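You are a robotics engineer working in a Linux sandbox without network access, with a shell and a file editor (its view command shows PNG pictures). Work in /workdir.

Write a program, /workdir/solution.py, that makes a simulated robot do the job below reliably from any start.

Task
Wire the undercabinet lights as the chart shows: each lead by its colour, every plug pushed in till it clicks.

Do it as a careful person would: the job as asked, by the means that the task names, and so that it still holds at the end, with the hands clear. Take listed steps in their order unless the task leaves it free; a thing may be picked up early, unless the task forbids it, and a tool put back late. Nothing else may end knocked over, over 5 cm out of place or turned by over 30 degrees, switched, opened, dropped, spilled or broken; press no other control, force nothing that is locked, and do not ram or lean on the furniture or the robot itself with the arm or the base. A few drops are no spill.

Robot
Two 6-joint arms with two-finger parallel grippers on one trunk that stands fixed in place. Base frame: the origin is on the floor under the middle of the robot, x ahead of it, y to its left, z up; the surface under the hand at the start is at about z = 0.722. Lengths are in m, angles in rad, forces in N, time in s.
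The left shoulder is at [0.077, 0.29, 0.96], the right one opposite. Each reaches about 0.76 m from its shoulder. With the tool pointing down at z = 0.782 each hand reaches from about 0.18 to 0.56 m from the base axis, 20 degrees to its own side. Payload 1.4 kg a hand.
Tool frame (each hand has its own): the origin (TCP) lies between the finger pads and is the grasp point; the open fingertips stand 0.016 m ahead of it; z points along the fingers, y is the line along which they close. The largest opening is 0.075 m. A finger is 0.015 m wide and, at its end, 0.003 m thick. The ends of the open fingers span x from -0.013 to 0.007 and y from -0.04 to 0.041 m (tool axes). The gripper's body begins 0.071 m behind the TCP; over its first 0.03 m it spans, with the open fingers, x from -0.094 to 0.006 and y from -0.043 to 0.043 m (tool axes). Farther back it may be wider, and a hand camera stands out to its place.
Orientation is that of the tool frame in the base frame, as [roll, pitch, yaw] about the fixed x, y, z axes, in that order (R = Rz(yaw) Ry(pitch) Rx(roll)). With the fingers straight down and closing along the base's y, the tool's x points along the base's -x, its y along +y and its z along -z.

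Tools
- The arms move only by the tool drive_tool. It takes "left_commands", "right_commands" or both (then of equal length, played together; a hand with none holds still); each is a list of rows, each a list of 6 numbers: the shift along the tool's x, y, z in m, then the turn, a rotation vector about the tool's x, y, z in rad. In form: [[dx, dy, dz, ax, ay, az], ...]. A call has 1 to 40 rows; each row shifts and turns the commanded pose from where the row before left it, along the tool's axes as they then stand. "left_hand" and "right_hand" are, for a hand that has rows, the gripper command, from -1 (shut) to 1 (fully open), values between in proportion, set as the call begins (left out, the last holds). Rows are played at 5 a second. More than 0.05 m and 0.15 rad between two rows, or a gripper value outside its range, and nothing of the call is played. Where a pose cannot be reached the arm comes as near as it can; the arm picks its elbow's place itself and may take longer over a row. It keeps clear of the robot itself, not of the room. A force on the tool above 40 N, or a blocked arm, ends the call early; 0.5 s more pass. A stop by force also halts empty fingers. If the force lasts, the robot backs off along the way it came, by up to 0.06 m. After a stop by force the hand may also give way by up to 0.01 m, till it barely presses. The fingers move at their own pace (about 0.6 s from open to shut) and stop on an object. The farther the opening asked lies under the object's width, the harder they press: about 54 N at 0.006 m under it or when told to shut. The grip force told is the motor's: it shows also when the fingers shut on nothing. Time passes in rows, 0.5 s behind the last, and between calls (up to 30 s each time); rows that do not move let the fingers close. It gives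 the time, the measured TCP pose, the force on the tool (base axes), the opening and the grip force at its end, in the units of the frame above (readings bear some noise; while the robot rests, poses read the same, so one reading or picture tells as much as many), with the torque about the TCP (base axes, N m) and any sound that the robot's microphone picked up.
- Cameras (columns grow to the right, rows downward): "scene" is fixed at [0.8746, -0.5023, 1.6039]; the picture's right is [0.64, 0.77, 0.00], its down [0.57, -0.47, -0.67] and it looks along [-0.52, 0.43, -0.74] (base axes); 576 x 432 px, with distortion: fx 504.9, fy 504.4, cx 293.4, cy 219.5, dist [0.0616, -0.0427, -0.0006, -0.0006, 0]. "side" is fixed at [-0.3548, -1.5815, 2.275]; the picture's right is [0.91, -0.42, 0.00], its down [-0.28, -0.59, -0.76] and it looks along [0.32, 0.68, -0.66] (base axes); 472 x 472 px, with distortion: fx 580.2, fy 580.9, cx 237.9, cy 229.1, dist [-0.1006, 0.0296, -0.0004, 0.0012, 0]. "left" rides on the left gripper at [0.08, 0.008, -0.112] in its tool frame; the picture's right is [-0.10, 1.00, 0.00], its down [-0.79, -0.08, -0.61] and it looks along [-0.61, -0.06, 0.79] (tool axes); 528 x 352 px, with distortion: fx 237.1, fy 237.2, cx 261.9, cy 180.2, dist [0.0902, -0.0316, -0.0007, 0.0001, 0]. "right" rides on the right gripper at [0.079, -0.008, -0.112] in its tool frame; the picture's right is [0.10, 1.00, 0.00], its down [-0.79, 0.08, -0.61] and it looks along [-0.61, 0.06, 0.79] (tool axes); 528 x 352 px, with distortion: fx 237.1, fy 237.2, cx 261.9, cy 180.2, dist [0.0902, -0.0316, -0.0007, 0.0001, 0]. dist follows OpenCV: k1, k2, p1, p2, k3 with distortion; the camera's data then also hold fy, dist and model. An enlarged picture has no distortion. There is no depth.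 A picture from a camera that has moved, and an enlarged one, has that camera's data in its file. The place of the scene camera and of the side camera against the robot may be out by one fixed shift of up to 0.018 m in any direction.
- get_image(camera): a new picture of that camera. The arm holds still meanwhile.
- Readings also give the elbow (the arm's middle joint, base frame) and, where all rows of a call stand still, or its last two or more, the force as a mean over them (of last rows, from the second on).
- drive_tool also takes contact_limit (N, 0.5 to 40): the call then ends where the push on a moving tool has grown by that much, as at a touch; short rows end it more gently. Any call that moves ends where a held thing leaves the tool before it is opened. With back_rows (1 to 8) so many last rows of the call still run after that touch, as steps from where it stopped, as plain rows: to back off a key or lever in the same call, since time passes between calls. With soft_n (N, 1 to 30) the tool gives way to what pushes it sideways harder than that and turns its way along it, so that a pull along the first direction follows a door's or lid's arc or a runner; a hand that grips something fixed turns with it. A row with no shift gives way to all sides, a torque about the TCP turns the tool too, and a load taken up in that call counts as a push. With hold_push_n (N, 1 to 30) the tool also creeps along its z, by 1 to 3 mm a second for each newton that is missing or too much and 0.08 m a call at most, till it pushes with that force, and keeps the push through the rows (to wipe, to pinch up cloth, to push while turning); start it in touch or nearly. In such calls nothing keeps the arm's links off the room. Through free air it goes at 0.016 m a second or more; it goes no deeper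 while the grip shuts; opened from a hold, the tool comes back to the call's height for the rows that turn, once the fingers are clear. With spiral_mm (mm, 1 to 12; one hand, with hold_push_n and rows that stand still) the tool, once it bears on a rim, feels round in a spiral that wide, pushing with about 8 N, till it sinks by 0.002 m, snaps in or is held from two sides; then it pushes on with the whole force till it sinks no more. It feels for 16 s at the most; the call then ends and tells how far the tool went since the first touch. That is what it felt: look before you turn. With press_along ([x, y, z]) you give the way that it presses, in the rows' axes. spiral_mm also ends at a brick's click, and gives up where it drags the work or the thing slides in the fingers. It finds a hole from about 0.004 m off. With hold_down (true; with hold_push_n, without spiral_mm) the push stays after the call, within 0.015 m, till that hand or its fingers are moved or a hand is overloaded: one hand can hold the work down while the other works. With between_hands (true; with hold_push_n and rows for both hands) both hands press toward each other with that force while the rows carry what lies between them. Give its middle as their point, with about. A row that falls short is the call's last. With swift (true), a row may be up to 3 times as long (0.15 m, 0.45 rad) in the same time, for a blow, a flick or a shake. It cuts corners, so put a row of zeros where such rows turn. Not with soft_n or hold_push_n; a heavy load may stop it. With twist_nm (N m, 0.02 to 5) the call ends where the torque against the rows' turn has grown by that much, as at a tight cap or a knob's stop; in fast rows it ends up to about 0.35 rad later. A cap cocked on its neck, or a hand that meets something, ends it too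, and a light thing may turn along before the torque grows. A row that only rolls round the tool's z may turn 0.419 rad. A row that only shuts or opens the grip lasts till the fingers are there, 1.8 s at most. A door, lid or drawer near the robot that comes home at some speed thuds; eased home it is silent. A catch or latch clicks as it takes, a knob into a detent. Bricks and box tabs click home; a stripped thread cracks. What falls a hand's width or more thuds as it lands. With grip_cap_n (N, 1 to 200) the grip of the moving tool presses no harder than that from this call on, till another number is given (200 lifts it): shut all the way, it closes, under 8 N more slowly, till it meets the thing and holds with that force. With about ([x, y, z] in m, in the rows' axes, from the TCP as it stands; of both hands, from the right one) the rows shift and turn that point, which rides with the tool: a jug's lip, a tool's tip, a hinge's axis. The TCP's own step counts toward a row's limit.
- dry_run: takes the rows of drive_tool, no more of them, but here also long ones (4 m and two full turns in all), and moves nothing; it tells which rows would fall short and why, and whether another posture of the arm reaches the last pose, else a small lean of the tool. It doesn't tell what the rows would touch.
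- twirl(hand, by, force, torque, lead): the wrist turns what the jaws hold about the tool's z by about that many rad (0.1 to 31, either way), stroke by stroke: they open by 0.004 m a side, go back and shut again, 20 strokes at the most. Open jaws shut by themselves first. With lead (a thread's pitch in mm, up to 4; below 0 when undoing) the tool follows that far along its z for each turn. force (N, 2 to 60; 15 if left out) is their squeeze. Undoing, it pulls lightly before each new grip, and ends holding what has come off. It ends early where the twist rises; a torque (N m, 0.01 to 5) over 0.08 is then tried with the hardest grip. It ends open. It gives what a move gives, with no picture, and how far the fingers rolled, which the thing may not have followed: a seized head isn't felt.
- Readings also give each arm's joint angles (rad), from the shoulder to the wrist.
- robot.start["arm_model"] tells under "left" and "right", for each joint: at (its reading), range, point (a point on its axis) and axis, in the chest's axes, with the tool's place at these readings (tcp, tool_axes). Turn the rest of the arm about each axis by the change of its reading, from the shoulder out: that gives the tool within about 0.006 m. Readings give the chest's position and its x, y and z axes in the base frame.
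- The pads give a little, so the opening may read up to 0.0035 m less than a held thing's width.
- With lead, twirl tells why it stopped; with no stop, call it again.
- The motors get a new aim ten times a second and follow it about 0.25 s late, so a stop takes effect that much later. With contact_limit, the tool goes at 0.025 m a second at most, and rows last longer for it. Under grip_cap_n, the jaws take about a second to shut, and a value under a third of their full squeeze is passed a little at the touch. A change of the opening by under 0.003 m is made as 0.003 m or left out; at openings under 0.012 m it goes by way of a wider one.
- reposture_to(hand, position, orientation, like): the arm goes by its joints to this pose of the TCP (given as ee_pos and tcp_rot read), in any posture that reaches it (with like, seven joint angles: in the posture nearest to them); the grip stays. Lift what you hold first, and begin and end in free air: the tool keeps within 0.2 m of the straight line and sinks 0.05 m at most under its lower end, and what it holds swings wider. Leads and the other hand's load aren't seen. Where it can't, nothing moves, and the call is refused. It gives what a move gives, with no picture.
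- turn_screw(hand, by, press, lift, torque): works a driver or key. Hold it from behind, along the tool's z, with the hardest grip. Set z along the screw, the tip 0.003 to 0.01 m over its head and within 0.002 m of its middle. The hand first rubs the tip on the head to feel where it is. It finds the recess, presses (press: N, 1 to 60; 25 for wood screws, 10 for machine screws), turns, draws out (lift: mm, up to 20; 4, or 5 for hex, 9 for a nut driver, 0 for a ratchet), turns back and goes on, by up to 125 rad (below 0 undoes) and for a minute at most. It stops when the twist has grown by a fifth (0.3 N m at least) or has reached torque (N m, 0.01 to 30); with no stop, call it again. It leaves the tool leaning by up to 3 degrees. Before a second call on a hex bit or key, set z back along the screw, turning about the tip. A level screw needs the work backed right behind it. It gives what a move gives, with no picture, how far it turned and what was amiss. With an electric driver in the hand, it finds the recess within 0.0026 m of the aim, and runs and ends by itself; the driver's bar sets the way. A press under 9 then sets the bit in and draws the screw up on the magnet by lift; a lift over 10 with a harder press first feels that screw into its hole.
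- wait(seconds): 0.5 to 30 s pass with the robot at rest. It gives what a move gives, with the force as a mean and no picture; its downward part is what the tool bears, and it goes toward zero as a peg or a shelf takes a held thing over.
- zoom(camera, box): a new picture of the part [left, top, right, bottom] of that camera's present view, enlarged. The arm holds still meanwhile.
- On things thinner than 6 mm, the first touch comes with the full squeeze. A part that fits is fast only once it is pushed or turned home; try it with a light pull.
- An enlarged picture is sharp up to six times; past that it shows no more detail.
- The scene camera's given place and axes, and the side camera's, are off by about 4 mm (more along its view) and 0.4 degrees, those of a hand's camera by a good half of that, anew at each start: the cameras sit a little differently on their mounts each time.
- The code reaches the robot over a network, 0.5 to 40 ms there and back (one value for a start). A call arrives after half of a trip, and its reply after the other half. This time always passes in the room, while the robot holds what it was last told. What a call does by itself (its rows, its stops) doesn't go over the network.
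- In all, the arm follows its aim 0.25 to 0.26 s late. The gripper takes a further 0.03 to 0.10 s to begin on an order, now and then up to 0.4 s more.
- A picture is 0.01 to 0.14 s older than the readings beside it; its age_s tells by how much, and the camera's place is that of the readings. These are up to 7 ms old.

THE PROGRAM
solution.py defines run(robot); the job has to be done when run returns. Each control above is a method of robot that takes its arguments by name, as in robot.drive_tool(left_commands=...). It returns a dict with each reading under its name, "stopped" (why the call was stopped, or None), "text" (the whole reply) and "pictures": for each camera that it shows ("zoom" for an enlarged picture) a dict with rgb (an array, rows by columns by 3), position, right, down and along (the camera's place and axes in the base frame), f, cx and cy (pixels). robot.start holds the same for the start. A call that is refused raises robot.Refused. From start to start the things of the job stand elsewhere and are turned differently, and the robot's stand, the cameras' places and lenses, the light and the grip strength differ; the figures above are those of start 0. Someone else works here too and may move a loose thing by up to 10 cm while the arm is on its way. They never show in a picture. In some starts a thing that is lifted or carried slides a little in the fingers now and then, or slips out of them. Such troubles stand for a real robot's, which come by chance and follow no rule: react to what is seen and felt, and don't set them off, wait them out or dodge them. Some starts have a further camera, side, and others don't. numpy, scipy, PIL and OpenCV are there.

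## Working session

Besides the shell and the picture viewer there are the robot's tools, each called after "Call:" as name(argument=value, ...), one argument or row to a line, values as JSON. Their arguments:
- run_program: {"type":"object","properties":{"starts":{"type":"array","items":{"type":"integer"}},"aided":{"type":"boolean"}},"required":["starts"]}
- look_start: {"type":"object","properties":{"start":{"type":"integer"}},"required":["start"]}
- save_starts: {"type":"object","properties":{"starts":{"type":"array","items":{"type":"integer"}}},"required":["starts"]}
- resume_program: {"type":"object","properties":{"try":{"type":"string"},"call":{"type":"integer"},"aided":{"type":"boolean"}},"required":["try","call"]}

Start 0 reads:
time_s: 0.0
left_ee_pos: [0.3069, 0.1314, 0.9692]
left_tcp_rot: [-3.131, 0.004, 3.131]
left_contact_force: [-0.4, -0.3, -0.9]
left_wrist_torque: [-0.01, 0.01, -0.01]
left_width: 0.075
left_gripper_force: 0.1
left_joint angles: [0.522, 0.237, 0.0, 1.6, 1.295, 1.564, 0.513]
left_elbow: [0.1311, 0.2589, 1.217]
right_ee_pos: [0.308, -0.1295, 0.9984]
right_tcp_rot: [3.131, 0.002, -3.133]
right_contact_force: [-0.7, -0.3, -0.2]
right_wrist_torque: [-0.06, 0.0, -0.01]
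right_width: 0.075
right_gripper_force: 0.0
right_joint angles: [0.525, 0.251, 0.0, 1.47, 1.415, 1.562, 0.517]
right_elbow: [0.134, -0.2572, 1.2162]
chest position: [0.0002, 0.0, 0.9601]
chest axes: [[1.0, -0.0004, 0.0], [0.0004, 1.0, 0.0], [0.0, 0.0, 1.0]]
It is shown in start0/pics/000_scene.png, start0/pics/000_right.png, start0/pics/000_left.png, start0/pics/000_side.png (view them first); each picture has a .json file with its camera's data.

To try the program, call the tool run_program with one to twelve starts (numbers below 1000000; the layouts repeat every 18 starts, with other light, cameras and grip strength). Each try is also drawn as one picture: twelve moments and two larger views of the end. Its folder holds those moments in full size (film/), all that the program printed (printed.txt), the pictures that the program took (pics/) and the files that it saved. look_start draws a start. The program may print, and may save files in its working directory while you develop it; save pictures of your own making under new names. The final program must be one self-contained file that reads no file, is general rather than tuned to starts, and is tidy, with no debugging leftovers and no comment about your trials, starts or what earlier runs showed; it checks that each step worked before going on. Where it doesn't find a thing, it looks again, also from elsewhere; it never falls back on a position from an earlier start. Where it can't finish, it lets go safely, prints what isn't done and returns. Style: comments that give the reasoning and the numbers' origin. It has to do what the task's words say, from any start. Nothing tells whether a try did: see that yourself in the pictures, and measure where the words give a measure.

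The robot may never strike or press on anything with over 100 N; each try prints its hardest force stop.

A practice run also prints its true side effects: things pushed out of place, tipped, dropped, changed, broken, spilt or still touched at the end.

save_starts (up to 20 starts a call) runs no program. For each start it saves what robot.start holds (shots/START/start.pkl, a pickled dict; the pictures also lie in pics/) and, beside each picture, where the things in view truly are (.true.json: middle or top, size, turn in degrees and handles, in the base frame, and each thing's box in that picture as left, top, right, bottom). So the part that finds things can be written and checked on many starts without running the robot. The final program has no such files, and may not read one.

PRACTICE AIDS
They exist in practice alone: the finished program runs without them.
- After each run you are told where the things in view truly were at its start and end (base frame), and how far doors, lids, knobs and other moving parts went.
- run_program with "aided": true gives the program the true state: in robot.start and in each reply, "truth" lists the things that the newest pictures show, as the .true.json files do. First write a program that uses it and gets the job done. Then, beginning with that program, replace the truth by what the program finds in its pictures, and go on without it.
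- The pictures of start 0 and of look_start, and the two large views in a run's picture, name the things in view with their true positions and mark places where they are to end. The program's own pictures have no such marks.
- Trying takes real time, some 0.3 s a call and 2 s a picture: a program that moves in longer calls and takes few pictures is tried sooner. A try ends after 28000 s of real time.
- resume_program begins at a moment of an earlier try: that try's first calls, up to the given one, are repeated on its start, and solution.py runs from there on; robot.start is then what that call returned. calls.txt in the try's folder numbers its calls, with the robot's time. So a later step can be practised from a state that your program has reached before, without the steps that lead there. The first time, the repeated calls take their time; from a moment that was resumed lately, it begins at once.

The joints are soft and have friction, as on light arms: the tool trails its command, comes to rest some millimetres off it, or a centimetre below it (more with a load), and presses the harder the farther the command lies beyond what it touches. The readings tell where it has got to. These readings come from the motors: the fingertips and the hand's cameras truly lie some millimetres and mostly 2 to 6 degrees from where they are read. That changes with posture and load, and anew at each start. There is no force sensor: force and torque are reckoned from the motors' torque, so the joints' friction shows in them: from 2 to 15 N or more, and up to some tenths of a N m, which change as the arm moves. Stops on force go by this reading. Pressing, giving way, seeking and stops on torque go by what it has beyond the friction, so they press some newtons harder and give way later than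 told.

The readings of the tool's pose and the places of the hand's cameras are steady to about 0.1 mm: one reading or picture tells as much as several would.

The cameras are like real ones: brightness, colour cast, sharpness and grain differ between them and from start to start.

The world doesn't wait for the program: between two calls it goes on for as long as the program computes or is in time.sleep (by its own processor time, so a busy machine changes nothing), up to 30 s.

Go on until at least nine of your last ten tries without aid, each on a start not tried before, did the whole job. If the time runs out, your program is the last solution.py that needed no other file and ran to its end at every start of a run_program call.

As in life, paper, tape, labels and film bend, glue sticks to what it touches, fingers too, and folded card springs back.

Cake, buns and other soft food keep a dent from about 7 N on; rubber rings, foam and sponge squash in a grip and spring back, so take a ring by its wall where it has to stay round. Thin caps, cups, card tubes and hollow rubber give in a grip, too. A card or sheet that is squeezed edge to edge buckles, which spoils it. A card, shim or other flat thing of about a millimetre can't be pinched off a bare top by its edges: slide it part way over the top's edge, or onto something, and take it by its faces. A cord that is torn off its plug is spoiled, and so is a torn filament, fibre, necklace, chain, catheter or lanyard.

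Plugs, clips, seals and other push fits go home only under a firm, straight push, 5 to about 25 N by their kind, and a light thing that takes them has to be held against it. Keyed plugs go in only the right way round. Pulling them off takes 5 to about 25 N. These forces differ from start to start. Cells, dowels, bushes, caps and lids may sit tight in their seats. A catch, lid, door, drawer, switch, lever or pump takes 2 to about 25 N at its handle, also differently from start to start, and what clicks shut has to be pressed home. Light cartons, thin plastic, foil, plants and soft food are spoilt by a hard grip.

```bash
cd /workdir; ls -laR . | head -50; nproc; free -g; python3 -V
```

```text
.:
total 16
drwxr-xr-x  4 agent agent 4096 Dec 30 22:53 .
drwxr-xr-x 22 root  root  4096 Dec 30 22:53 ..
drwxr-xr-x  2 agent agent 4096 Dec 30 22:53 pics
drwxr-xr-x  3 agent agent 4096 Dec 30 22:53 start0

./pics:
total 8
drwxr-xr-x 2 agent agent 4096 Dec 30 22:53 .
drwxr-xr-x 4 agent agent 4096 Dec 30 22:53 ..

./start0:
total 12
drwxr-xr-x 3 agent agent 4096 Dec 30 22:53 .
drwxr-xr-x 4 agent agent 4096 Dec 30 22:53 ..
drwxr-xr-x 2 agent agent 4096 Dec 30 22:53 pics

./start0/pics:
total 1256
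drwxr-xr-x 2 agent agent   4096 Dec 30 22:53 .
drwxr-xr-x 3 agent agent   4096 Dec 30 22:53 ..
-rw-r--r-- 1 agent agent    278 Jan  1  1970 000_left.json
-rw-r--r-- 1 agent agent 242495 Jan  1  1970 000_left.png
-rw-r--r-- 1 agent agent    277 Jan  1  1970 000_right.json
-rw-r--r-- 1 agent agent 283946 Jan  1  1970 000_right.png
-rw-r--r-- 1 agent agent    275 Jan  1  1970 000_scene.json
-rw-r--r-- 1 agent agent 397294 Jan  1  1970 000_scene.png
-rw-r--r-- 1 agent agent    276 Jan  1  1970 000_side.json
-rw-r--r-- 1 agent agent 329674 Jan  1  1970 000_side.png
2
               total        used        free      shared  buff/cache   available
Mem:               3           0           3           0           0           3
Swap:              0           0           0
Python 3.13.15
```

View /workdir/start0/pics/000_scene.png

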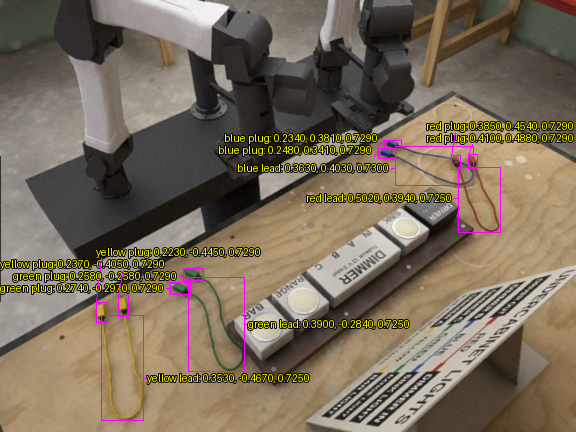

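View /workdir/start0/pics/000_right.png

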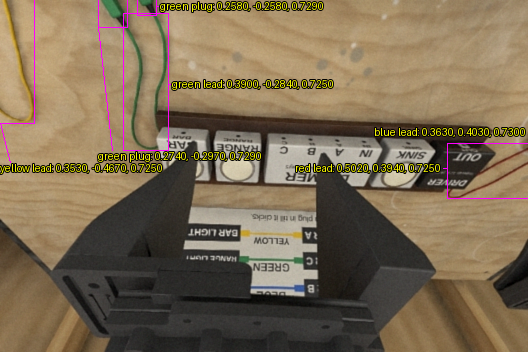

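View /workdir/start0/pics/000_left.png

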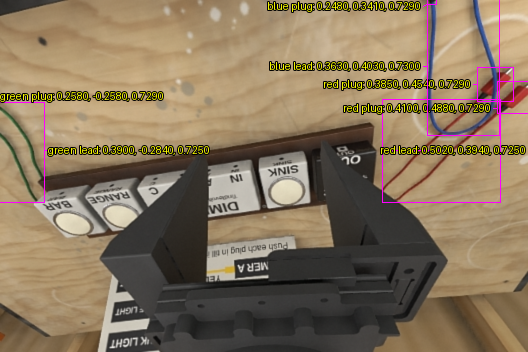

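View /workdir/start0/pics/000_side.png

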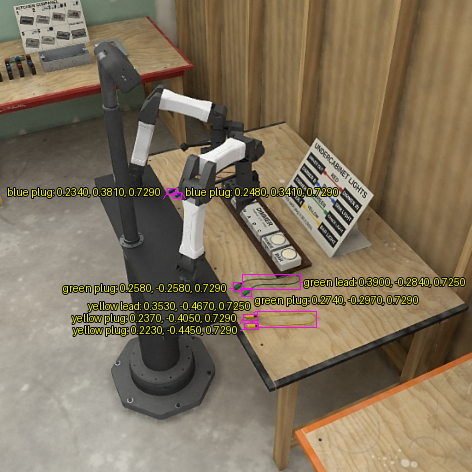

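Call:
save_starts(
  starts=[0,1,2,3,4,5,6,7,8,9,10,11,12,13,14,15,16,17],
)

```text
shots/0: start.pkl, pics/000_scene.true.json, pics/000_right.true.json, pics/000_left.true.json, pics/000_side.true.json
shots/1: start.pkl, pics/000_scene.true.json, pics/000_right.true.json, pics/000_left.true.json, pics/000_side.true.json
shots/2: start.pkl, pics/000_scene.true.json, pics/000_right.true.json, pics/000_left.true.json, pics/000_side.true.json
shots/3: start.pkl, pics/000_scene.true.json, pics/000_right.true.json, pics/000_left.true.json, pics/000_side.true.json
shots/4: start.pkl, pics/000_scene.true.json, pics/000_right.true.json, pics/000_left.true.json, pics/000_side.true.json
shots/5: start.pkl, pics/000_scene.true.json, pics/000_right.true.json, pics/000_left.true.json, pics/000_side.true.json
shots/6: start.pkl, pics/000_scene.true.json, pics/000_right.true.json, pics/000_left.true.json, pics/000_side.true.json
shots/7: start.pkl, pics/000_scene.true.json, pics/000_right.true.json, pics/000_left.true.json, pics/000_side.true.json
shots/8: start.pkl, pics/000_scene.true.json, pics/000_right.true.json, pics/000_left.true.json, pics/000_side.true.json
shots/9: start.pkl, pics/000_scene.true.json, pics/000_right.true.json, pics/000_left.true.json, pics/000_side.true.json
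shots/10: start.pkl, pics/000_scene.true.json, pics/000_right.true.json, pics/000_left.true.json, pics/000_side.true.json
shots/11: start.pkl, pics/000_scene.true.json, pics/000_right.true.json, pics/000_left.true.json, pics/000_side.true.json
shots/12: start.pkl, pics/000_scene.true.json, pics/000_right.true.json, pics/000_left.true.json, pics/000_side.true.json
shots/13: start.pkl, pics/000_scene.true.json, pics/000_right.true.json, pics/000_left.true.json, pics/000_side.true.json
shots/14: start.pkl, pics/000_scene.true.json, pics/000_right.true.json, pics/000_left.true.json, pics/000_side.true.json
shots/15: start.pkl, pics/000_scene.true.json, pics/000_right.true.json, pics/000_left.true.json, pics/000_side.true.json
shots/16: start.pkl, pics/000_scene.true.json, pics/000_right.true.json, pics/000_left.true.json, pics/000_side.true.json
shots/17: start.pkl, pics/000_scene.true.json, pics/000_right.true.json, pics/000_left.true.json, pics/000_side.true.json
```

```bash
cd /workdir; cat start0/pics/*.json; echo; pip list 2>/dev/null; which gcc g++ cc; fc-list | head -30
```

```text
{"position": [0.2271, 0.1421, 1.0811], "right": [0.1071, 0.9943, -0.0085], "down": [0.7835, -0.0792, 0.6163], "along": [0.612, -0.0727, -0.7875], "f": 237.1, "cx": 261.9, "cy": 180.2, "fy": 237.2, "dist": [0.0902, -0.0316, -0.0007, 0.0001, 0], "model": "radial", "age_s": 0.078}{"position": [0.2275, -0.1391, 1.1112], "right": [-0.1068, 0.9942, 0.0111], "down": [0.7847, 0.0774, 0.615], "along": [0.6106, 0.0745, -0.7885], "f": 237.1, "cx": 261.9, "cy": 180.2, "fy": 237.2, "dist": [0.0902, -0.0316, -0.0007, 0.0001, 0], "model": "radial", "age_s": 0.087}{"position": [0.8746, -0.5023, 1.6039], "right": [0.64, 0.7684, 0.0], "down": [0.5679, -0.473, -0.6736], "along": [-0.5176, 0.4311, -0.7391],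 "f": 504.9, "cx": 293.4, "cy": 219.5, "fy": 504.4, "dist": [0.0616, -0.0427, -0.0006, -0.0006, 0], "model": "radial", "age_s": 0.096}{"position": [-0.3548, -1.5815, 2.275], "right": [0.906, -0.4233, 0.0], "down": [-0.2774, -0.5936, -0.7554], "along": [0.3198, 0.6844, -0.6552], "f": 580.2, "cx": 237.9, "cy": 229.1, "fy": 580.9, "dist": [-0.1006, 0.0296, -0.0004, 0.0012, 0], "model": "radial", "age_s": 0.07}which: no gcc in (/usr/local/sbin:/usr/local/bin:/usr/sbin:/usr/bin:/sbin:/bin)
which: no g++ in (/usr/local/sbin:/usr/local/bin:/usr/sbin:/usr/bin:/sbin:/bin)
which: no cc in (/usr/local/sbin:/usr/local/bin:/usr/sbin:/usr/bin:/sbin:/bin)
bash: fc-list: command not found
```

```bash
cd /workdir; mkdir -p tmp; cat > tmp/mont.py <<'E'
import sys,cv2,numpy as np
def mont(files,out,cols,scale=1.0,labels=None):
    ims=[cv2.imread(f) if isinstance(f,str) else f for f in files]
    ims=[cv2.resize(i,None,fx=scale,fy=scale,interpolation=cv2.INTER_AREA if scale<1 else cv2.INTER_CUBIC) for i in ims]
    h=max(i.shape[0] for i in ims);w=max(i.shape[1] for i in ims)
    rows=(len(ims)+cols-1)//cols
    M=np.zeros((rows*h,cols*w,3),np.uint8)
    for k,i in enumerate(ims):
        r,c=divmod(k,cols);M[r*h:r*h+i.shape[0],c*w:c*w+i.shape[1]]=i
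        t=labels[k] if labels else (files[k][-26:] if isinstance(files[k],str) else str(k))
        cv2.putText(M,t,(c*w+3,r*h+14),0,0.45,(0,0,0),3);cv2.putText(M,t,(c*w+3,r*h+14),0,0.45,(0,255,255),1)
    cv2.imwrite(out,M)
if __name__=='__main__':
    mont(sys.argv[4:],sys.argv[1],int(sys.argv[2]),float(sys.argv[3]))
E
python3 tmp/mont.py tmp/m1.png 3 1 shots/{0,1,2,3,4,5,6,7,8}/pics/000_scene.png;python3 tmp/mont.py tmp/m2.png 3 1 shots/{9,10,11,12,13,14,15,16,17}/pics/000_scene.png
```

```text
(no output)
```

View /workdir/tmp/m1.png

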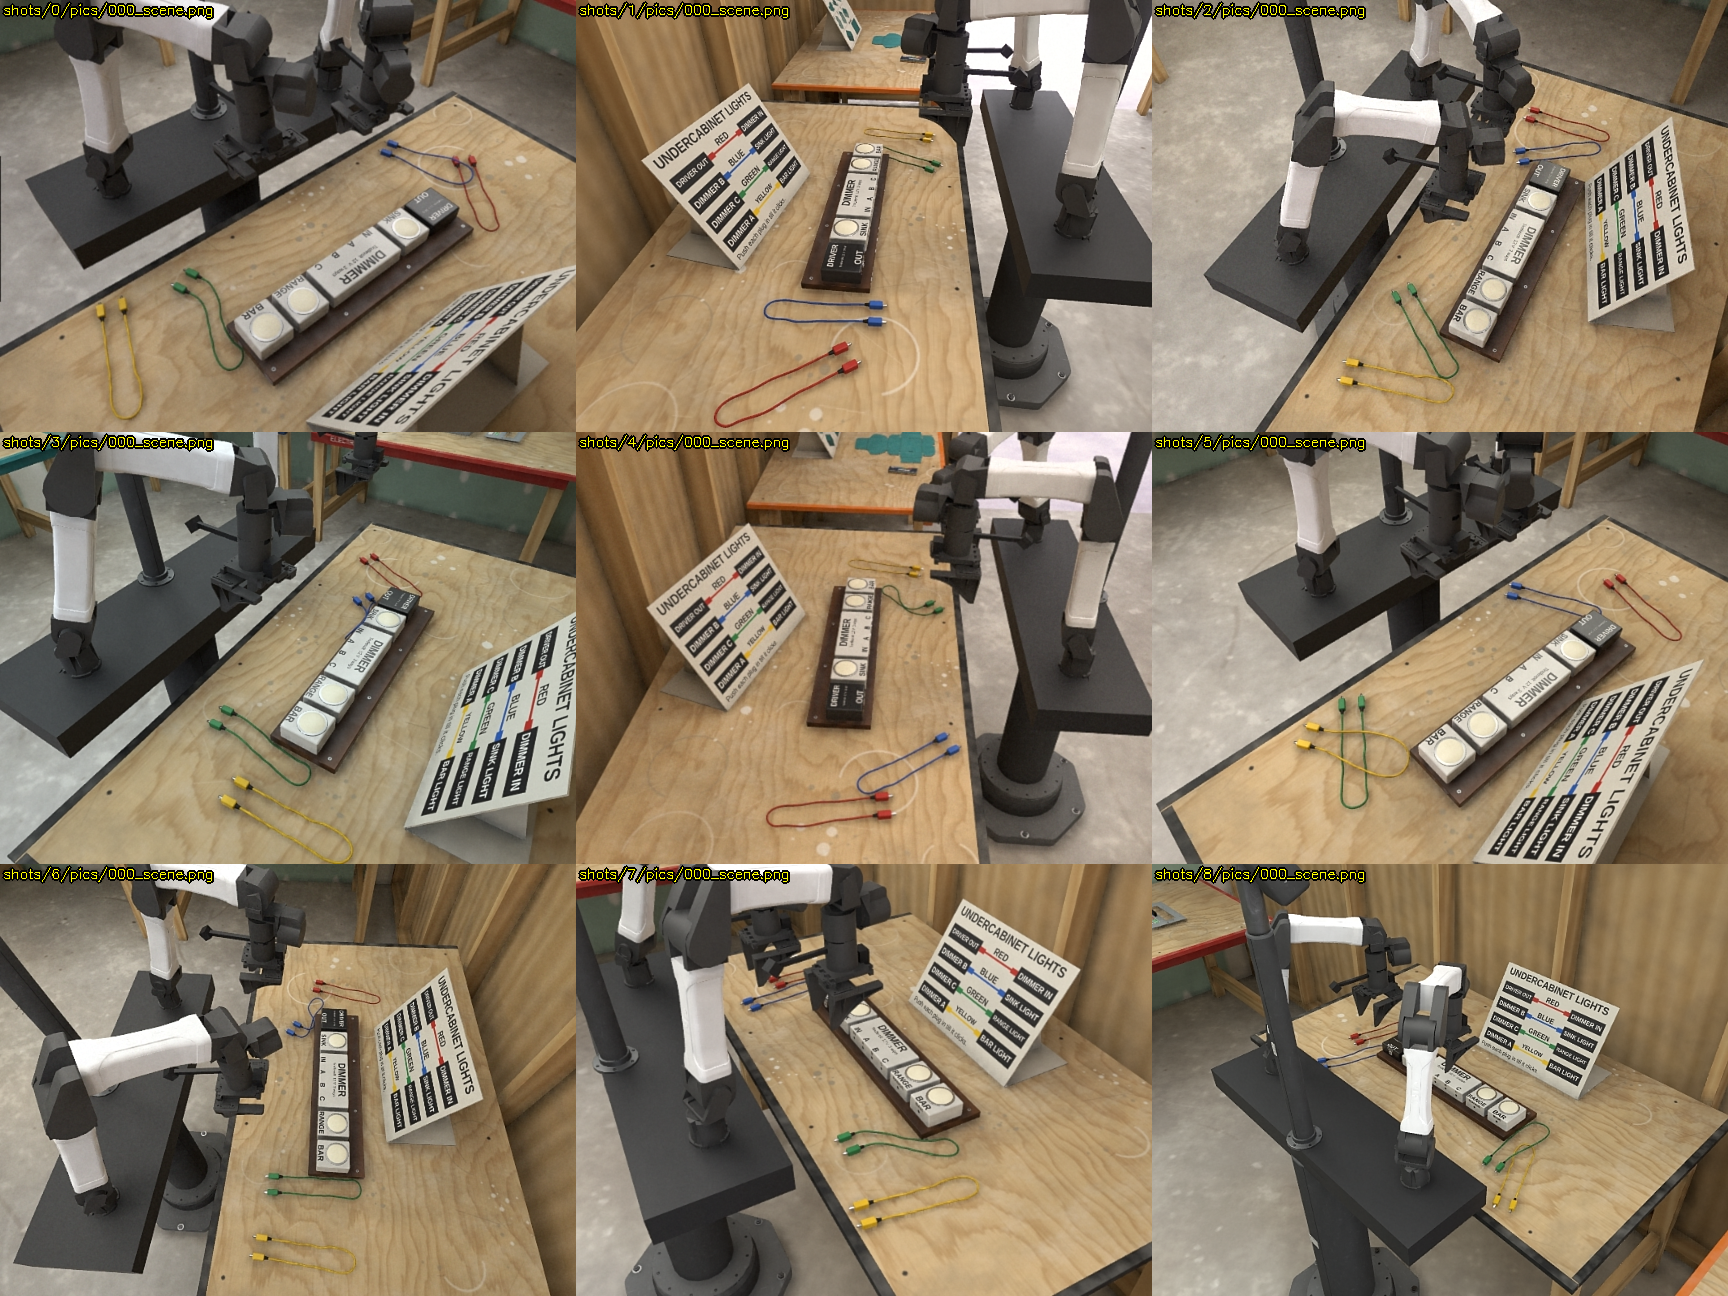

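View /workdir/tmp/m2.png

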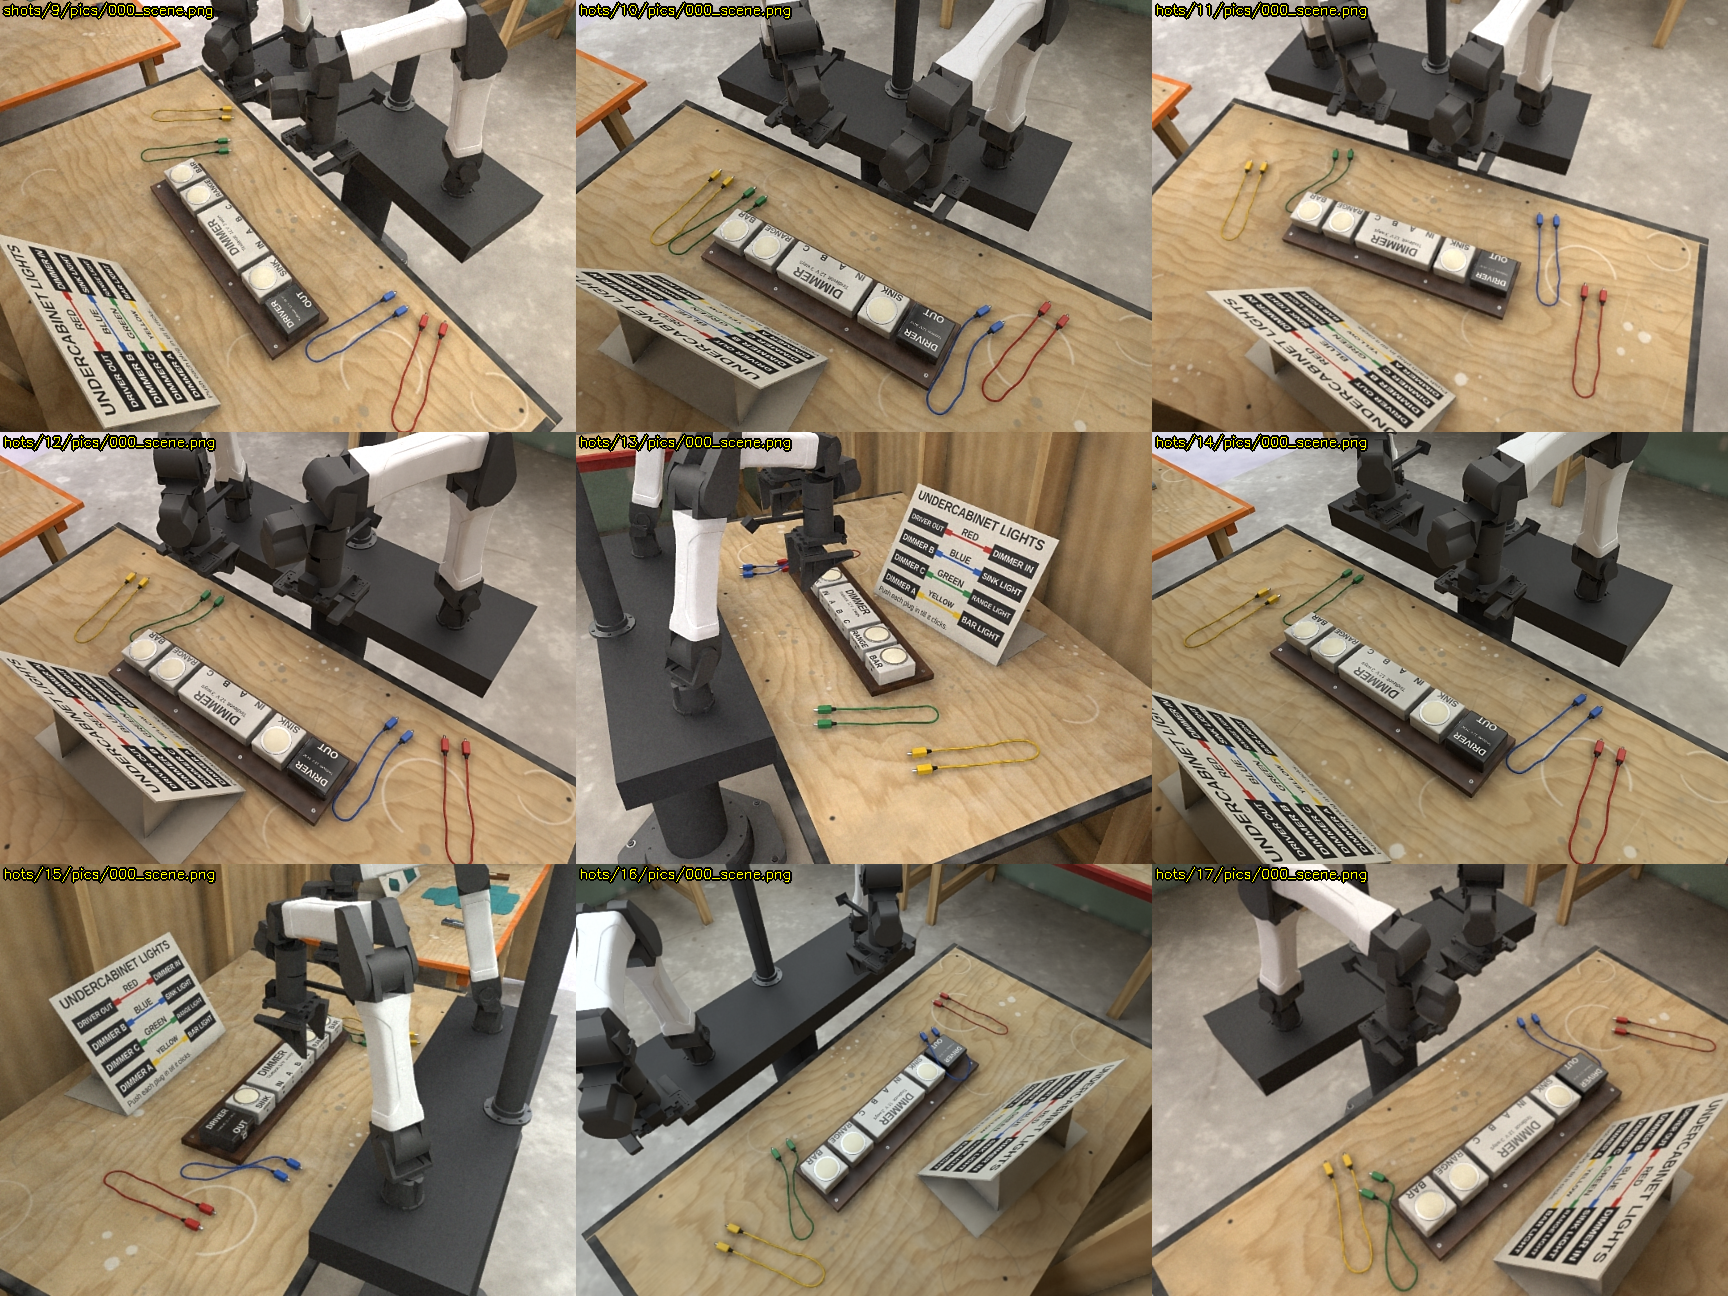

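```bash
cd /workdir; python3 -c "
import json,pickle,glob
for s in range(18):
    th={}
    for f in glob.glob(f'shots/{s}/pics/*.true.json'):
        for t in json.load(open(f))['things']:
            th[(t['name'],tuple(t['centre']))]=t
    d=pickle.load(open(f'shots/{s}/start.pkl','rb'))
    print(s,list(d['pictures']),d['left_ee_pos'],d['right_ee_pos'],d['chest position'],d['chest axes'][0], d['pictures']['left']['f'],d['pictures']['left']['rgb'].shape)
    print('   ',' | '.join(f\"{k[0][0]} {k[1]} {t['yaw']:.0f}\"+('' if t['tilt']==90 else f' T{t[\"tilt\"]}') for k,t in sorted(th.items()) if 'plug' in k[0]))
    print('   ',set(k[0] for k in th if 'plug' not in k[0] and 'lead' not in k[0]))
"
python3 tmp/mont.py tmp/m1.png 3 1 shots/{1,3,4,5,6,16}/pics/000_left.png shots/{1,3,4,5,6,16}/pics/000_right.png
```

```text
0 ['scene', 'right', 'left', 'side'] [0.3069, 0.1314, 0.9692] [0.308, -0.1295, 0.9984] [0.0002, 0.0, 0.9601] [1.0, -0.0004, 0.0] 237.1 (352, 528, 3)
    b (0.234, 0.381, 0.729) -70 | b (0.248, 0.341, 0.729) -70 | g (0.258, -0.258, 0.729) -68 | g (0.274, -0.297, 0.729) -68 | r (0.385, 0.454, 0.729) -126 | r (0.41, 0.488, 0.729) -126 | y (0.223, -0.445, 0.729) -109 | y (0.237, -0.405, 0.729) -109
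    set()
1 ['scene', 'right', 'left', 'side'] [0.2891, 0.1702, 1.0012] [0.2674, -0.0614, 0.9692] [-0.0001, -0.0001, 0.9599] [1.0, 0.0, 0.0] 237.1 (352, 528, 3)
    b (0.442, 0.472, 0.729) -88 | b (0.443, 0.43, 0.729) -88 | g (0.312, -0.146, 0.729) -119 | g (0.333, -0.11, 0.729) -119 | r (0.477, 0.574, 0.729) -56 | r (0.5, 0.539, 0.729) -56 | y (0.334, -0.337, 0.729) -100 | y (0.341, -0.296, 0.729) -100
    set()
2 ['scene', 'right', 'left', 'side'] [0.3102, 0.1248, 0.9894] [0.3146, -0.1121, 0.9697] [-0.0001, -0.0002, 0.96] [1.0, -0.0004, 0.0] 237.1 (352, 528, 3)
    b (0.357, 0.332, 0.729) -53 | b (0.382, 0.298, 0.729) -53 | g (0.277, -0.238, 0.729) -124 | g (0.3, -0.203, 0.729) -124 | r (0.332, 0.504, 0.729) -87 | r (0.334, 0.462, 0.729) -87 | y (0.273, -0.422, 0.729) -75 | y (0.284, -0.462, 0.729) -75
    {'wiring chart'}
3 ['scene', 'right', 'left', 'side'] [0.2167, 0.5056, 0.9683] [0.2689, -0.0565, 0.9695] [0.0002, 0.0, 0.9602] [1.0, -0.0004, 0.0] 237.1 (352, 528, 3)
    b (0.358, 0.338, 0.729) -121 | b (0.38, 0.374, 0.729) -121 | g (0.293, -0.166, 0.729) -86 | g (0.296, -0.208, 0.729) -86 | r (0.283, 0.54, 0.729) -117 | r (0.302, 0.578, 0.729) -117 | y (0.423, -0.286, 0.729) -86 | y (0.426, -0.328, 0.729) -86
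    set()
4 ['scene', 'right', 'left', 'side'] [0.3088, 0.2472, 1.0301] [0.2647, -0.0668, 0.9696] [0.0002, 0.0001, 0.9601] [1.0, -0.0004, 0.0] 237.1 (352, 528, 3)
    b (0.325, 0.447, 0.729) -55 | b (0.349, 0.412, 0.729) -55 | g (0.338, -0.082, 0.729) -52 | g (0.364, -0.115, 0.729) -52 | r (0.47, 0.62, 0.729) -80 | r (0.477, 0.578, 0.729) -80 | y (0.402, -0.313, 0.729) -103 | y (0.412, -0.273, 0.729) -103
    set()
5 ['scene', 'right', 'left', 'side'] [0.2727, 0.0372, 0.9693] [0.2897, -0.1652, 1.0017] [0.0, 0.0001, 0.9598] [1.0, -0.0004, 0.0] 237.1 (352, 528, 3)
    b (0.267, 0.153, 0.729) -62 | b (0.287, 0.116, 0.729) -62 | g (0.273, -0.413, 0.729) -123 | g (0.296, -0.378, 0.729) -123 | r (0.429, 0.342, 0.729) -104 | r (0.439, 0.382, 0.729) -104 | y (0.28, -0.488, 0.729) -57 | y (0.303, -0.523, 0.729) -57
    set()
6 ['scene', 'right', 'left', 'side'] [0.3272, 0.2327, 1.0286] [0.3214, -0.096, 0.9693] [-0.0001, -0.0001, 0.9601] [1.0, -0.0004, 0.0] 237.1 (352, 528, 3)
    b (0.43, 0.313, 0.729) -120 | b (0.451, 0.35, 0.729) -120 | g (0.419, -0.185, 0.729) -89 | g (0.42, -0.227, 0.729) -89 | r (0.512, 0.52, 0.729) -103 | r (0.521, 0.56, 0.729) -103 | y (0.401, -0.379, 0.729) -95 | y (0.405, -0.337, 0.729) -95
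    set()
7 ['scene', 'right', 'left', 'side'] [0.2727, 0.0318, 0.9694] [0.3168, -0.2358, 0.9999] [0.0001, -0.0, 0.9599] [1.0, -0.0004, 0.0] 237.1 (352, 528, 3)
    b (0.316, 0.299, 0.729) -80 | b (0.323, 0.258, 0.729) -80 | g (0.32, -0.341, 0.729) -90 | g (0.32, -0.299, 0.729) -90 | r (0.42, 0.379, 0.729) -82 | r (0.426, 0.338, 0.729) -82 | y (0.265, -0.513, 0.729) -98 | y (0.271, -0.471, 0.729) -98
    set()
8 ['scene', 'right', 'left', 'side'] [0.2951, 0.1552, 0.9984] [0.3156, -0.109, 0.9697] [-0.0001, -0.0001, 0.96] [1.0, -0.0004, 0.0] 237.1 (352, 528, 3)
    b (0.244, 0.365, 0.729) -118 | b (0.263, 0.402, 0.729) -118 | g (0.319, -0.297, 0.729) -81 | g (0.325, -0.338, 0.729) -81 | r (0.42, 0.399, 0.729) -101 | r (0.429, 0.44, 0.729) -101 | y (0.233, -0.409, 0.729) -65 | y (0.25, -0.447, 0.729) -65
    set()
9 ['scene', 'right', 'left', 'side'] [0.303, 0.1405, 0.9695] [0.3129, -0.1178, 0.9693] [-0.0001, -0.0, 0.9601] [1.0, -0.0004, 0.0] 237.1 (352, 528, 3)
    b (0.316, 0.38, 0.729) -95 | b (0.319, 0.422, 0.729) -95 | g (0.36, -0.272, 0.729) -117 | g (0.38, -0.235, 0.729) -117 | r (0.277, 0.505, 0.729) -62 | r (0.297, 0.468, 0.729) -62 | y (0.276, -0.385, 0.729) -125 | y (0.3, -0.35, 0.729) -125
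    set()
10 ['scene', 'right', 'left', 'side'] [0.3079, 0.2503, 0.9689] [0.2727, -0.0209, 0.9698] [-0.0001, 0.0001, 0.96] [1.0, -0.0004, 0.0] 237.1 (352, 528, 3)
    b (0.355, 0.421, 0.729) -117 | b (0.374, 0.458, 0.729) -117 | g (0.356, -0.205, 0.729) -99 | g (0.362, -0.164, 0.729) -99 | r (0.283, 0.528, 0.729) -103 | r (0.292, 0.569, 0.729) -103 | y (0.355, -0.315, 0.729) -91 | y (0.356, -0.273, 0.729) -91
    set()
11 ['scene', 'right', 'left', 'side'] [0.3208, 0.2302, 0.9695] [0.2712, -0.0295, 0.9696] [-0.0001, 0.0, 0.9601] [1.0, -0.0004, 0.0] 237.1 (352, 528, 3)
    b (0.261, 0.446, 0.729) -75 | b (0.272, 0.406, 0.729) -75 | g (0.252, -0.148, 0.729) -69 | g (0.267, -0.187, 0.729) -69 | r (0.423, 0.594, 0.729) -84 | r (0.427, 0.552, 0.729) -84 | y (0.378, -0.347, 0.729) -74 | y (0.389, -0.387, 0.729) -74
    set()
12 ['scene', 'right', 'left', 'side'] [0.3007, 0.1449, 1.0214] [0.3057, -0.1361, 0.969] [0.0, 0.0, 0.9602] [1.0, -0.0004, 0.0] 237.1 (352, 528, 3)
    b (0.287, 0.303, 0.729) -102 | b (0.296, 0.345, 0.729) -102 | g (0.239, -0.23, 0.729) -84 | g (0.244, -0.271, 0.729) -84 | r (0.246, 0.454, 0.729) -63 | r (0.266, 0.417, 0.729) -63 | y (0.308, -0.433, 0.729) -80 | y (0.315, -0.474, 0.729) -80
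    {'wiring chart'}
13 ['scene', 'right', 'left', 'side'] [0.3497, 0.1862, 0.969] [0.3091, -0.134, 0.9696] [-0.0002, 0.0001, 0.96] [1.0, -0.0004, 0.0] 237.1 (352, 528, 3)
    b (0.302, 0.324, 0.729) -104 | b (0.313, 0.365, 0.729) -104 | g (0.289, -0.316, 0.729) -110 | g (0.304, -0.277, 0.729) -110 | r (0.411, 0.313, 0.729) -91 | r (0.411, 0.355, 0.729) -91 | y (0.414, -0.5, 0.729) -104 | y (0.425, -0.459, 0.729) -104
    set()
14 ['scene', 'right', 'left', 'side'] [0.3325, 0.2152, 0.9689] [0.2699, -0.0495, 1.0013] [0.0, 0.0001, 0.96] [1.0, -0.0004, 0.0] 237.1 (352, 528, 3)
    b (0.237, 0.396, 0.729) -103 | b (0.247, 0.437, 0.729) -103 | g (0.236, -0.309, 0.729) -89 | g (0.236, -0.267, 0.729) -89 | r (0.312, 0.521, 0.729) -77 | r (0.321, 0.48, 0.729) -77 | y (0.43, -0.419, 0.729) -92 | y (0.431, -0.377, 0.729) -92
    set()
15 ['scene', 'right', 'left', 'side'] [0.3204, 0.1005, 0.9692] [0.3413, -0.1988, 0.9696] [0.0001, 0.0, 0.9601] [1.0, -0.0004, 0.0] 237.1 (352, 528, 3)
    b (0.314, 0.197, 0.729) -100 | b (0.321, 0.238, 0.729) -100 | g (0.351, -0.305, 0.729) -74 | g (0.363, -0.345, 0.729) -74 | r (0.404, 0.377, 0.729) -92 | r (0.405, 0.419, 0.729) -92 | y (0.246, -0.361, 0.729) -64 | y (0.265, -0.398, 0.729) -64
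    set()
16 ['scene', 'right', 'left', 'side'] [0.2528, 0.1054, 1.0142] [0.2449, -0.4798, 1.0027] [-0.0001, 0.0003, 0.9599] [1.0, -0.0004, 0.0] 237.1 (352, 528, 3)
    b (0.375, 0.225, 0.729) -110 | b (0.39, 0.265, 0.729) -110 | g (0.344, -0.328, 0.729) -101 | g (0.352, -0.287, 0.729) -101 | r (0.316, 0.408, 0.729) -83 | r (0.321, 0.366, 0.729) -83 | y (0.414, -0.507, 0.729) -69 | y (0.429, -0.546, 0.729) -69
    set()
17 ['scene', 'right', 'left', 'side'] [0.272, 0.0381, 0.9695] [0.3363, -0.2083, 0.9695] [0.0001, -0.0001, 0.96] [1.0, -0.0004, 0.0] 237.1 (352, 528, 3)
    b (0.345, 0.193, 0.729) -113 | b (0.361, 0.232, 0.729) -113 | g (0.446, -0.357, 0.729) -67 | g (0.463, -0.395, 0.729) -67 | r (0.518, 0.395, 0.729) -59 | r (0.539, 0.359, 0.729) -59 | y (0.362, -0.423, 0.729) -105 | y (0.373, -0.382, 0.729) -105
    set()
```

View /workdir/tmp/m1.png

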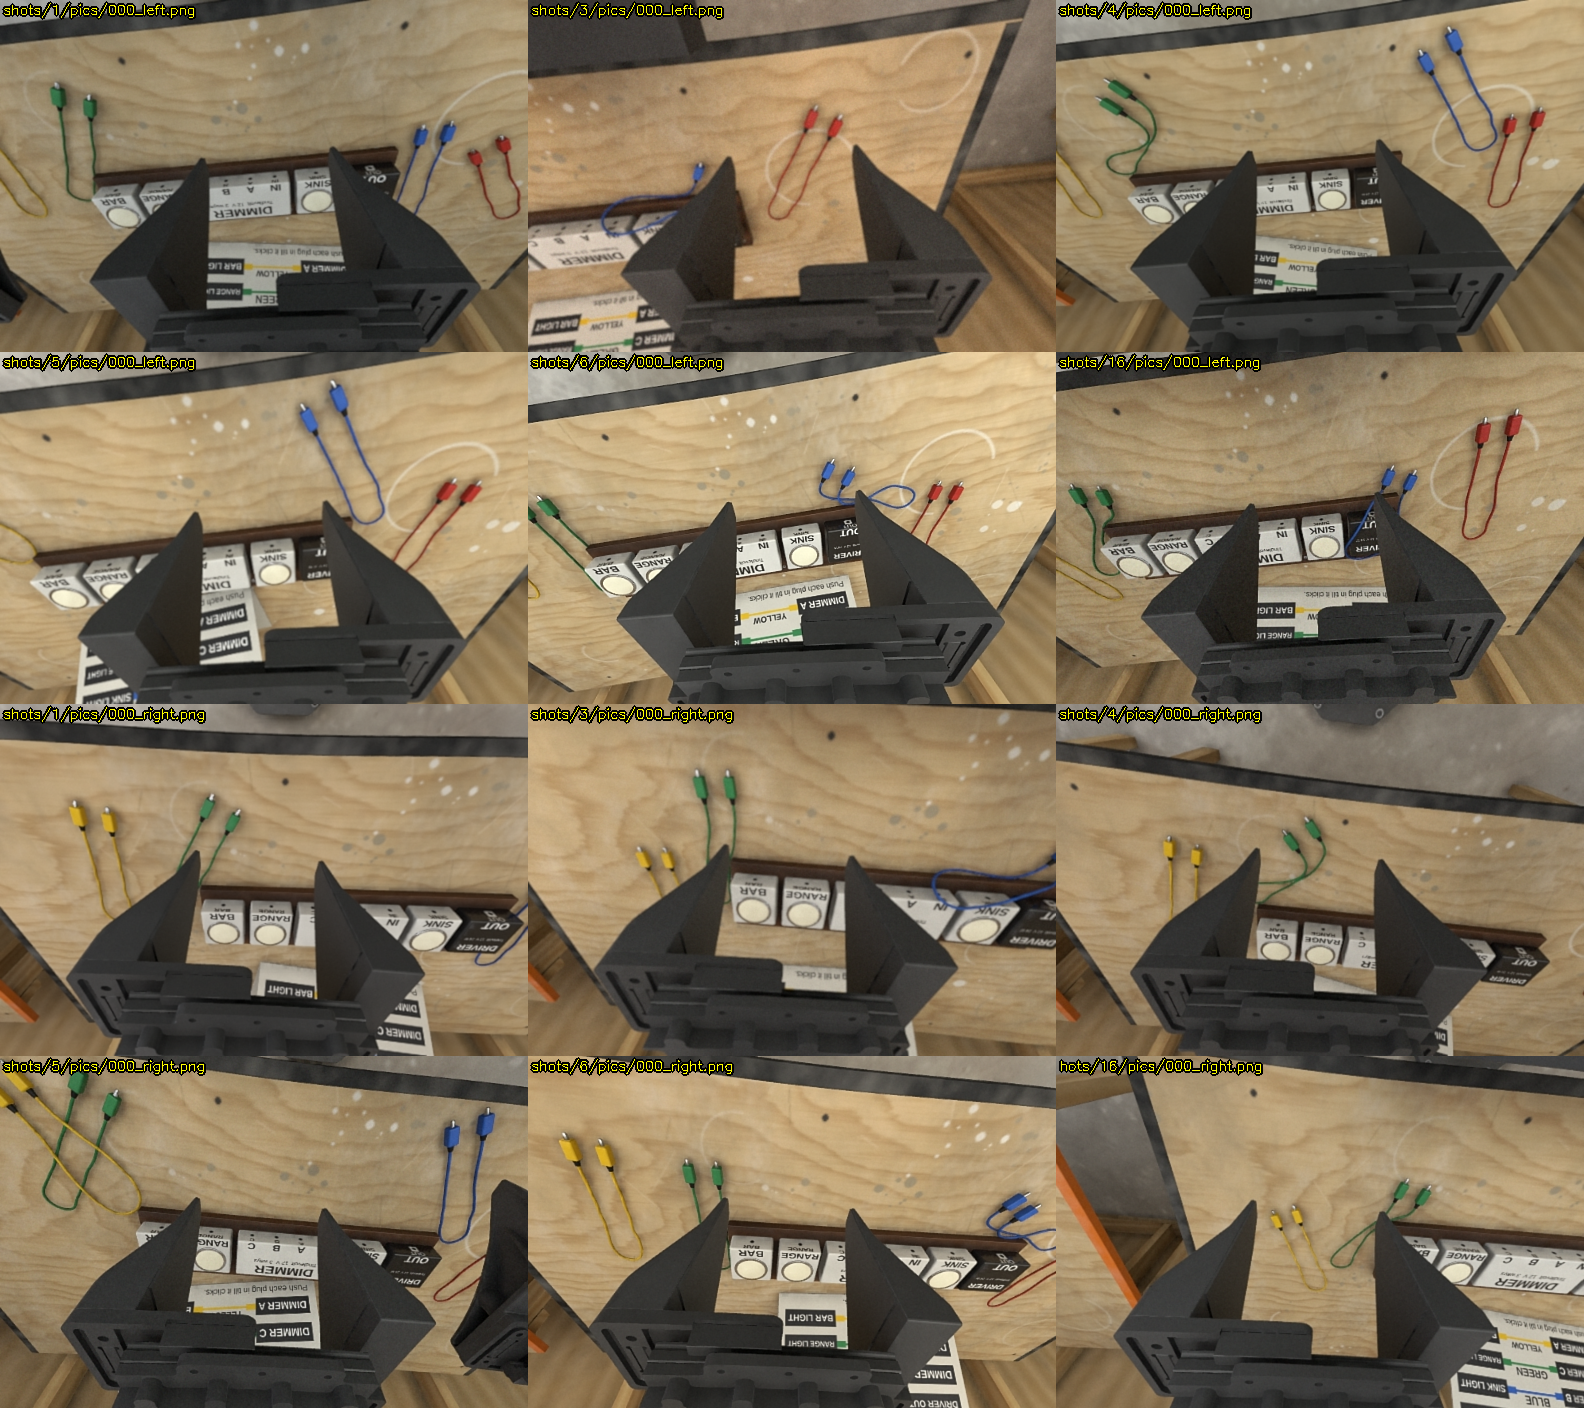

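```bash
cd /workdir; mkdir -p dev; cat > dev/base0.py <<'E'
import numpy as np, cv2, math, pickle
from scipy.spatial.transform import Rotation as Rot
np.set_printoptions(precision=4,suppress=True,linewidth=200)
def rpy(a): return Rot.from_euler('xyz',a).as_matrix()
def down(heading=0.,pitch=0.):
    # fingers down, camera behind; pitch>0 leans the fingers forward
    return Rot.from_euler('z',heading).as_matrix()@Rot.from_euler('y',-pitch).as_matrix()@np.diag([-1.,1,-1])
def ray(pic,uv):
    uv=np.asarray(uv,float).reshape(-1,1,2)
    K=np.array([[pic['f'],0,pic['cx']],[0,pic.get('fy',pic['f']),pic['cy']],[0,0,1]])
    n=cv2.undistortPoints(uv,K,np.array(pic.get('dist',[0]*5),float)).reshape(-1,2)
    return n[:,:1]*pic['right']+n[:,1:]*pic['down']+pic['along']
def onz(pic,uv,z):
    d=ray(pic,uv); return pic['position']+d*((z-pic['position'][2])/d[:,2:])
def proj(pic,P):
    P=np.asarray(P,float).reshape(-1,3)-pic['position']
    c=np.stack([P@pic['right'],P@pic['down'],P@pic['along']],1)
    K=np.array([[pic['f'],0,pic['cx']],[0,pic.get('fy',pic['f']),pic['cy']],[0,0,1]])
    return cv2.projectPoints(c,np.zeros(3),np.zeros(3),K,np.array(pic.get('dist',[0]*5),float))[0].reshape(-1,2)
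class H:
    def __init__(s,robot,side):
        s.r=robot;s.side=side;s.upd(robot.start);s.cp=s.p.copy();s.cR=s.R.copy()
    def upd(s,o):
        s.o=o
        if s.side+'_ee_pos' in o:
            s.p=np.array(o[s.side+'_ee_pos']);s.R=rpy(o[s.side+'_tcp_rot'])
    def go(s,p,R=None,step=0.03,astep=0.12,hold=0,**kw):
        R=s.cR if R is None else R; p=np.array(p,float)
        rv=Rot.from_matrix(s.cR.T@R).as_rotvec()
        n=max(1,int(math.ceil(max(np.linalg.norm(p-s.cp)/step,np.linalg.norm(rv)/astep))))
        rows=[];Rk=s.cR
        for k in range(n):
            rows.append(list(Rk.T@(p-s.cp)/n)+list(rv/n));Rk=Rk@Rot.from_rotvec(rv/n).as_matrix()
        rows+=[[0.]*6]*hold
        if 'grip' in kw: kw[s.side+'_hand']=kw.pop('grip')
        o=s.r.drive_tool(**{s.side+'_commands':[[float(x) for x in r] for r in rows]},**kw)
        s.cp=p;s.cR=R;s.upd(o)
        print(s.side,'t',o['time_s'],'cmd',p,'err mm',np.round((s.p-p)*1e3,1),'deg',np.round(np.degrees(Rot.from_matrix(s.R@R.T).as_rotvec()),2),'F',o[s.side+'_contact_force'],'w',o[s.side+'_width'],o['stopped'],list(o['pictures']))
        return o
E
python3 -c "
import sys;sys.path.insert(0,'dev')
from base0 import *
d=pickle.load(open('shots/0/start.pkl','rb'))
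print(onz(d['pictures']['right'],[(180,133),(238,136),(284,138),(311,140),(338,141),(364,143),(410,146),(458,148)],0.745))
"
cat dev/base0.py > solution.py; cat >> solution.py <<'E'
def run(robot):
    log={}
    L=H(robot,'left');R=H(robot,'right')
    o=R.go([0.25,-0.35,0.95]); print(o['text'])
    o=L.go([0.30,0.10,0.87],down(0))
    log['a']=robot.get_image(camera='left'); print(log['a']['text'])
    log['az']=robot.zoom(camera='left',box=[132,40,396,216]); print(log['az']['text'])
    o=L.go([0.30,0.10,0.87],down(0))
    o=L.go([0.36,0.10,0.80],down(0))
    log['b']=robot.get_image(camera='left')
    log['bz']=robot.zoom(camera='left',box=[132,80,396,256])
    o=L.go([0.36,0.04,0.765],down(0))
    log['c']=robot.get_image(camera='left')
    log['cz']=robot.zoom(camera='left',box=[198,130,330,218])
    o=L.go([0.26,0.0,0.78],down(0,0.6))
    log['d']=robot.get_image(camera='left')
    log['dz']=robot.zoom(camera='left',box=[132,40,396,216])
    for k in range(6): L.go(L.cp+[0,0.001,0])
    for k in range(6): L.go(L.cp+[0,0,0.001])
    for k in range(4): L.go(L.cp+[0,0,-0.002])
    o=L.go([0.25,0.2,0.85],down(0))
    o=L.go([0.24,0.36,0.77],down(0))
    log['e']=robot.get_image(camera='left')
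    log['ez']=robot.zoom(camera='left',box=[132,40,396,216])
    o=L.go([0.24,0.36,0.85],down(0),grip=-1)
    log['f']=robot.get_image(camera='left')
    log['sz']=robot.zoom(camera='scene',box=[220,180,480,390])
    log['sz2']=robot.zoom(camera='side',box=[170,120,380,330])
    pickle.dump(log,open('log.pkl','wb'))
E
```

```text
[[ 0.4252 -0.2512  0.745 ]
 [ 0.4203 -0.1552  0.745 ]
 [ 0.4161 -0.0766  0.745 ]
 [ 0.4154 -0.0296  0.745 ]
 [ 0.413   0.017   0.745 ]
 [ 0.4128  0.0624  0.745 ]
 [ 0.4116  0.1421  0.745 ]
 [ 0.4084  0.2236  0.745 ]]
```

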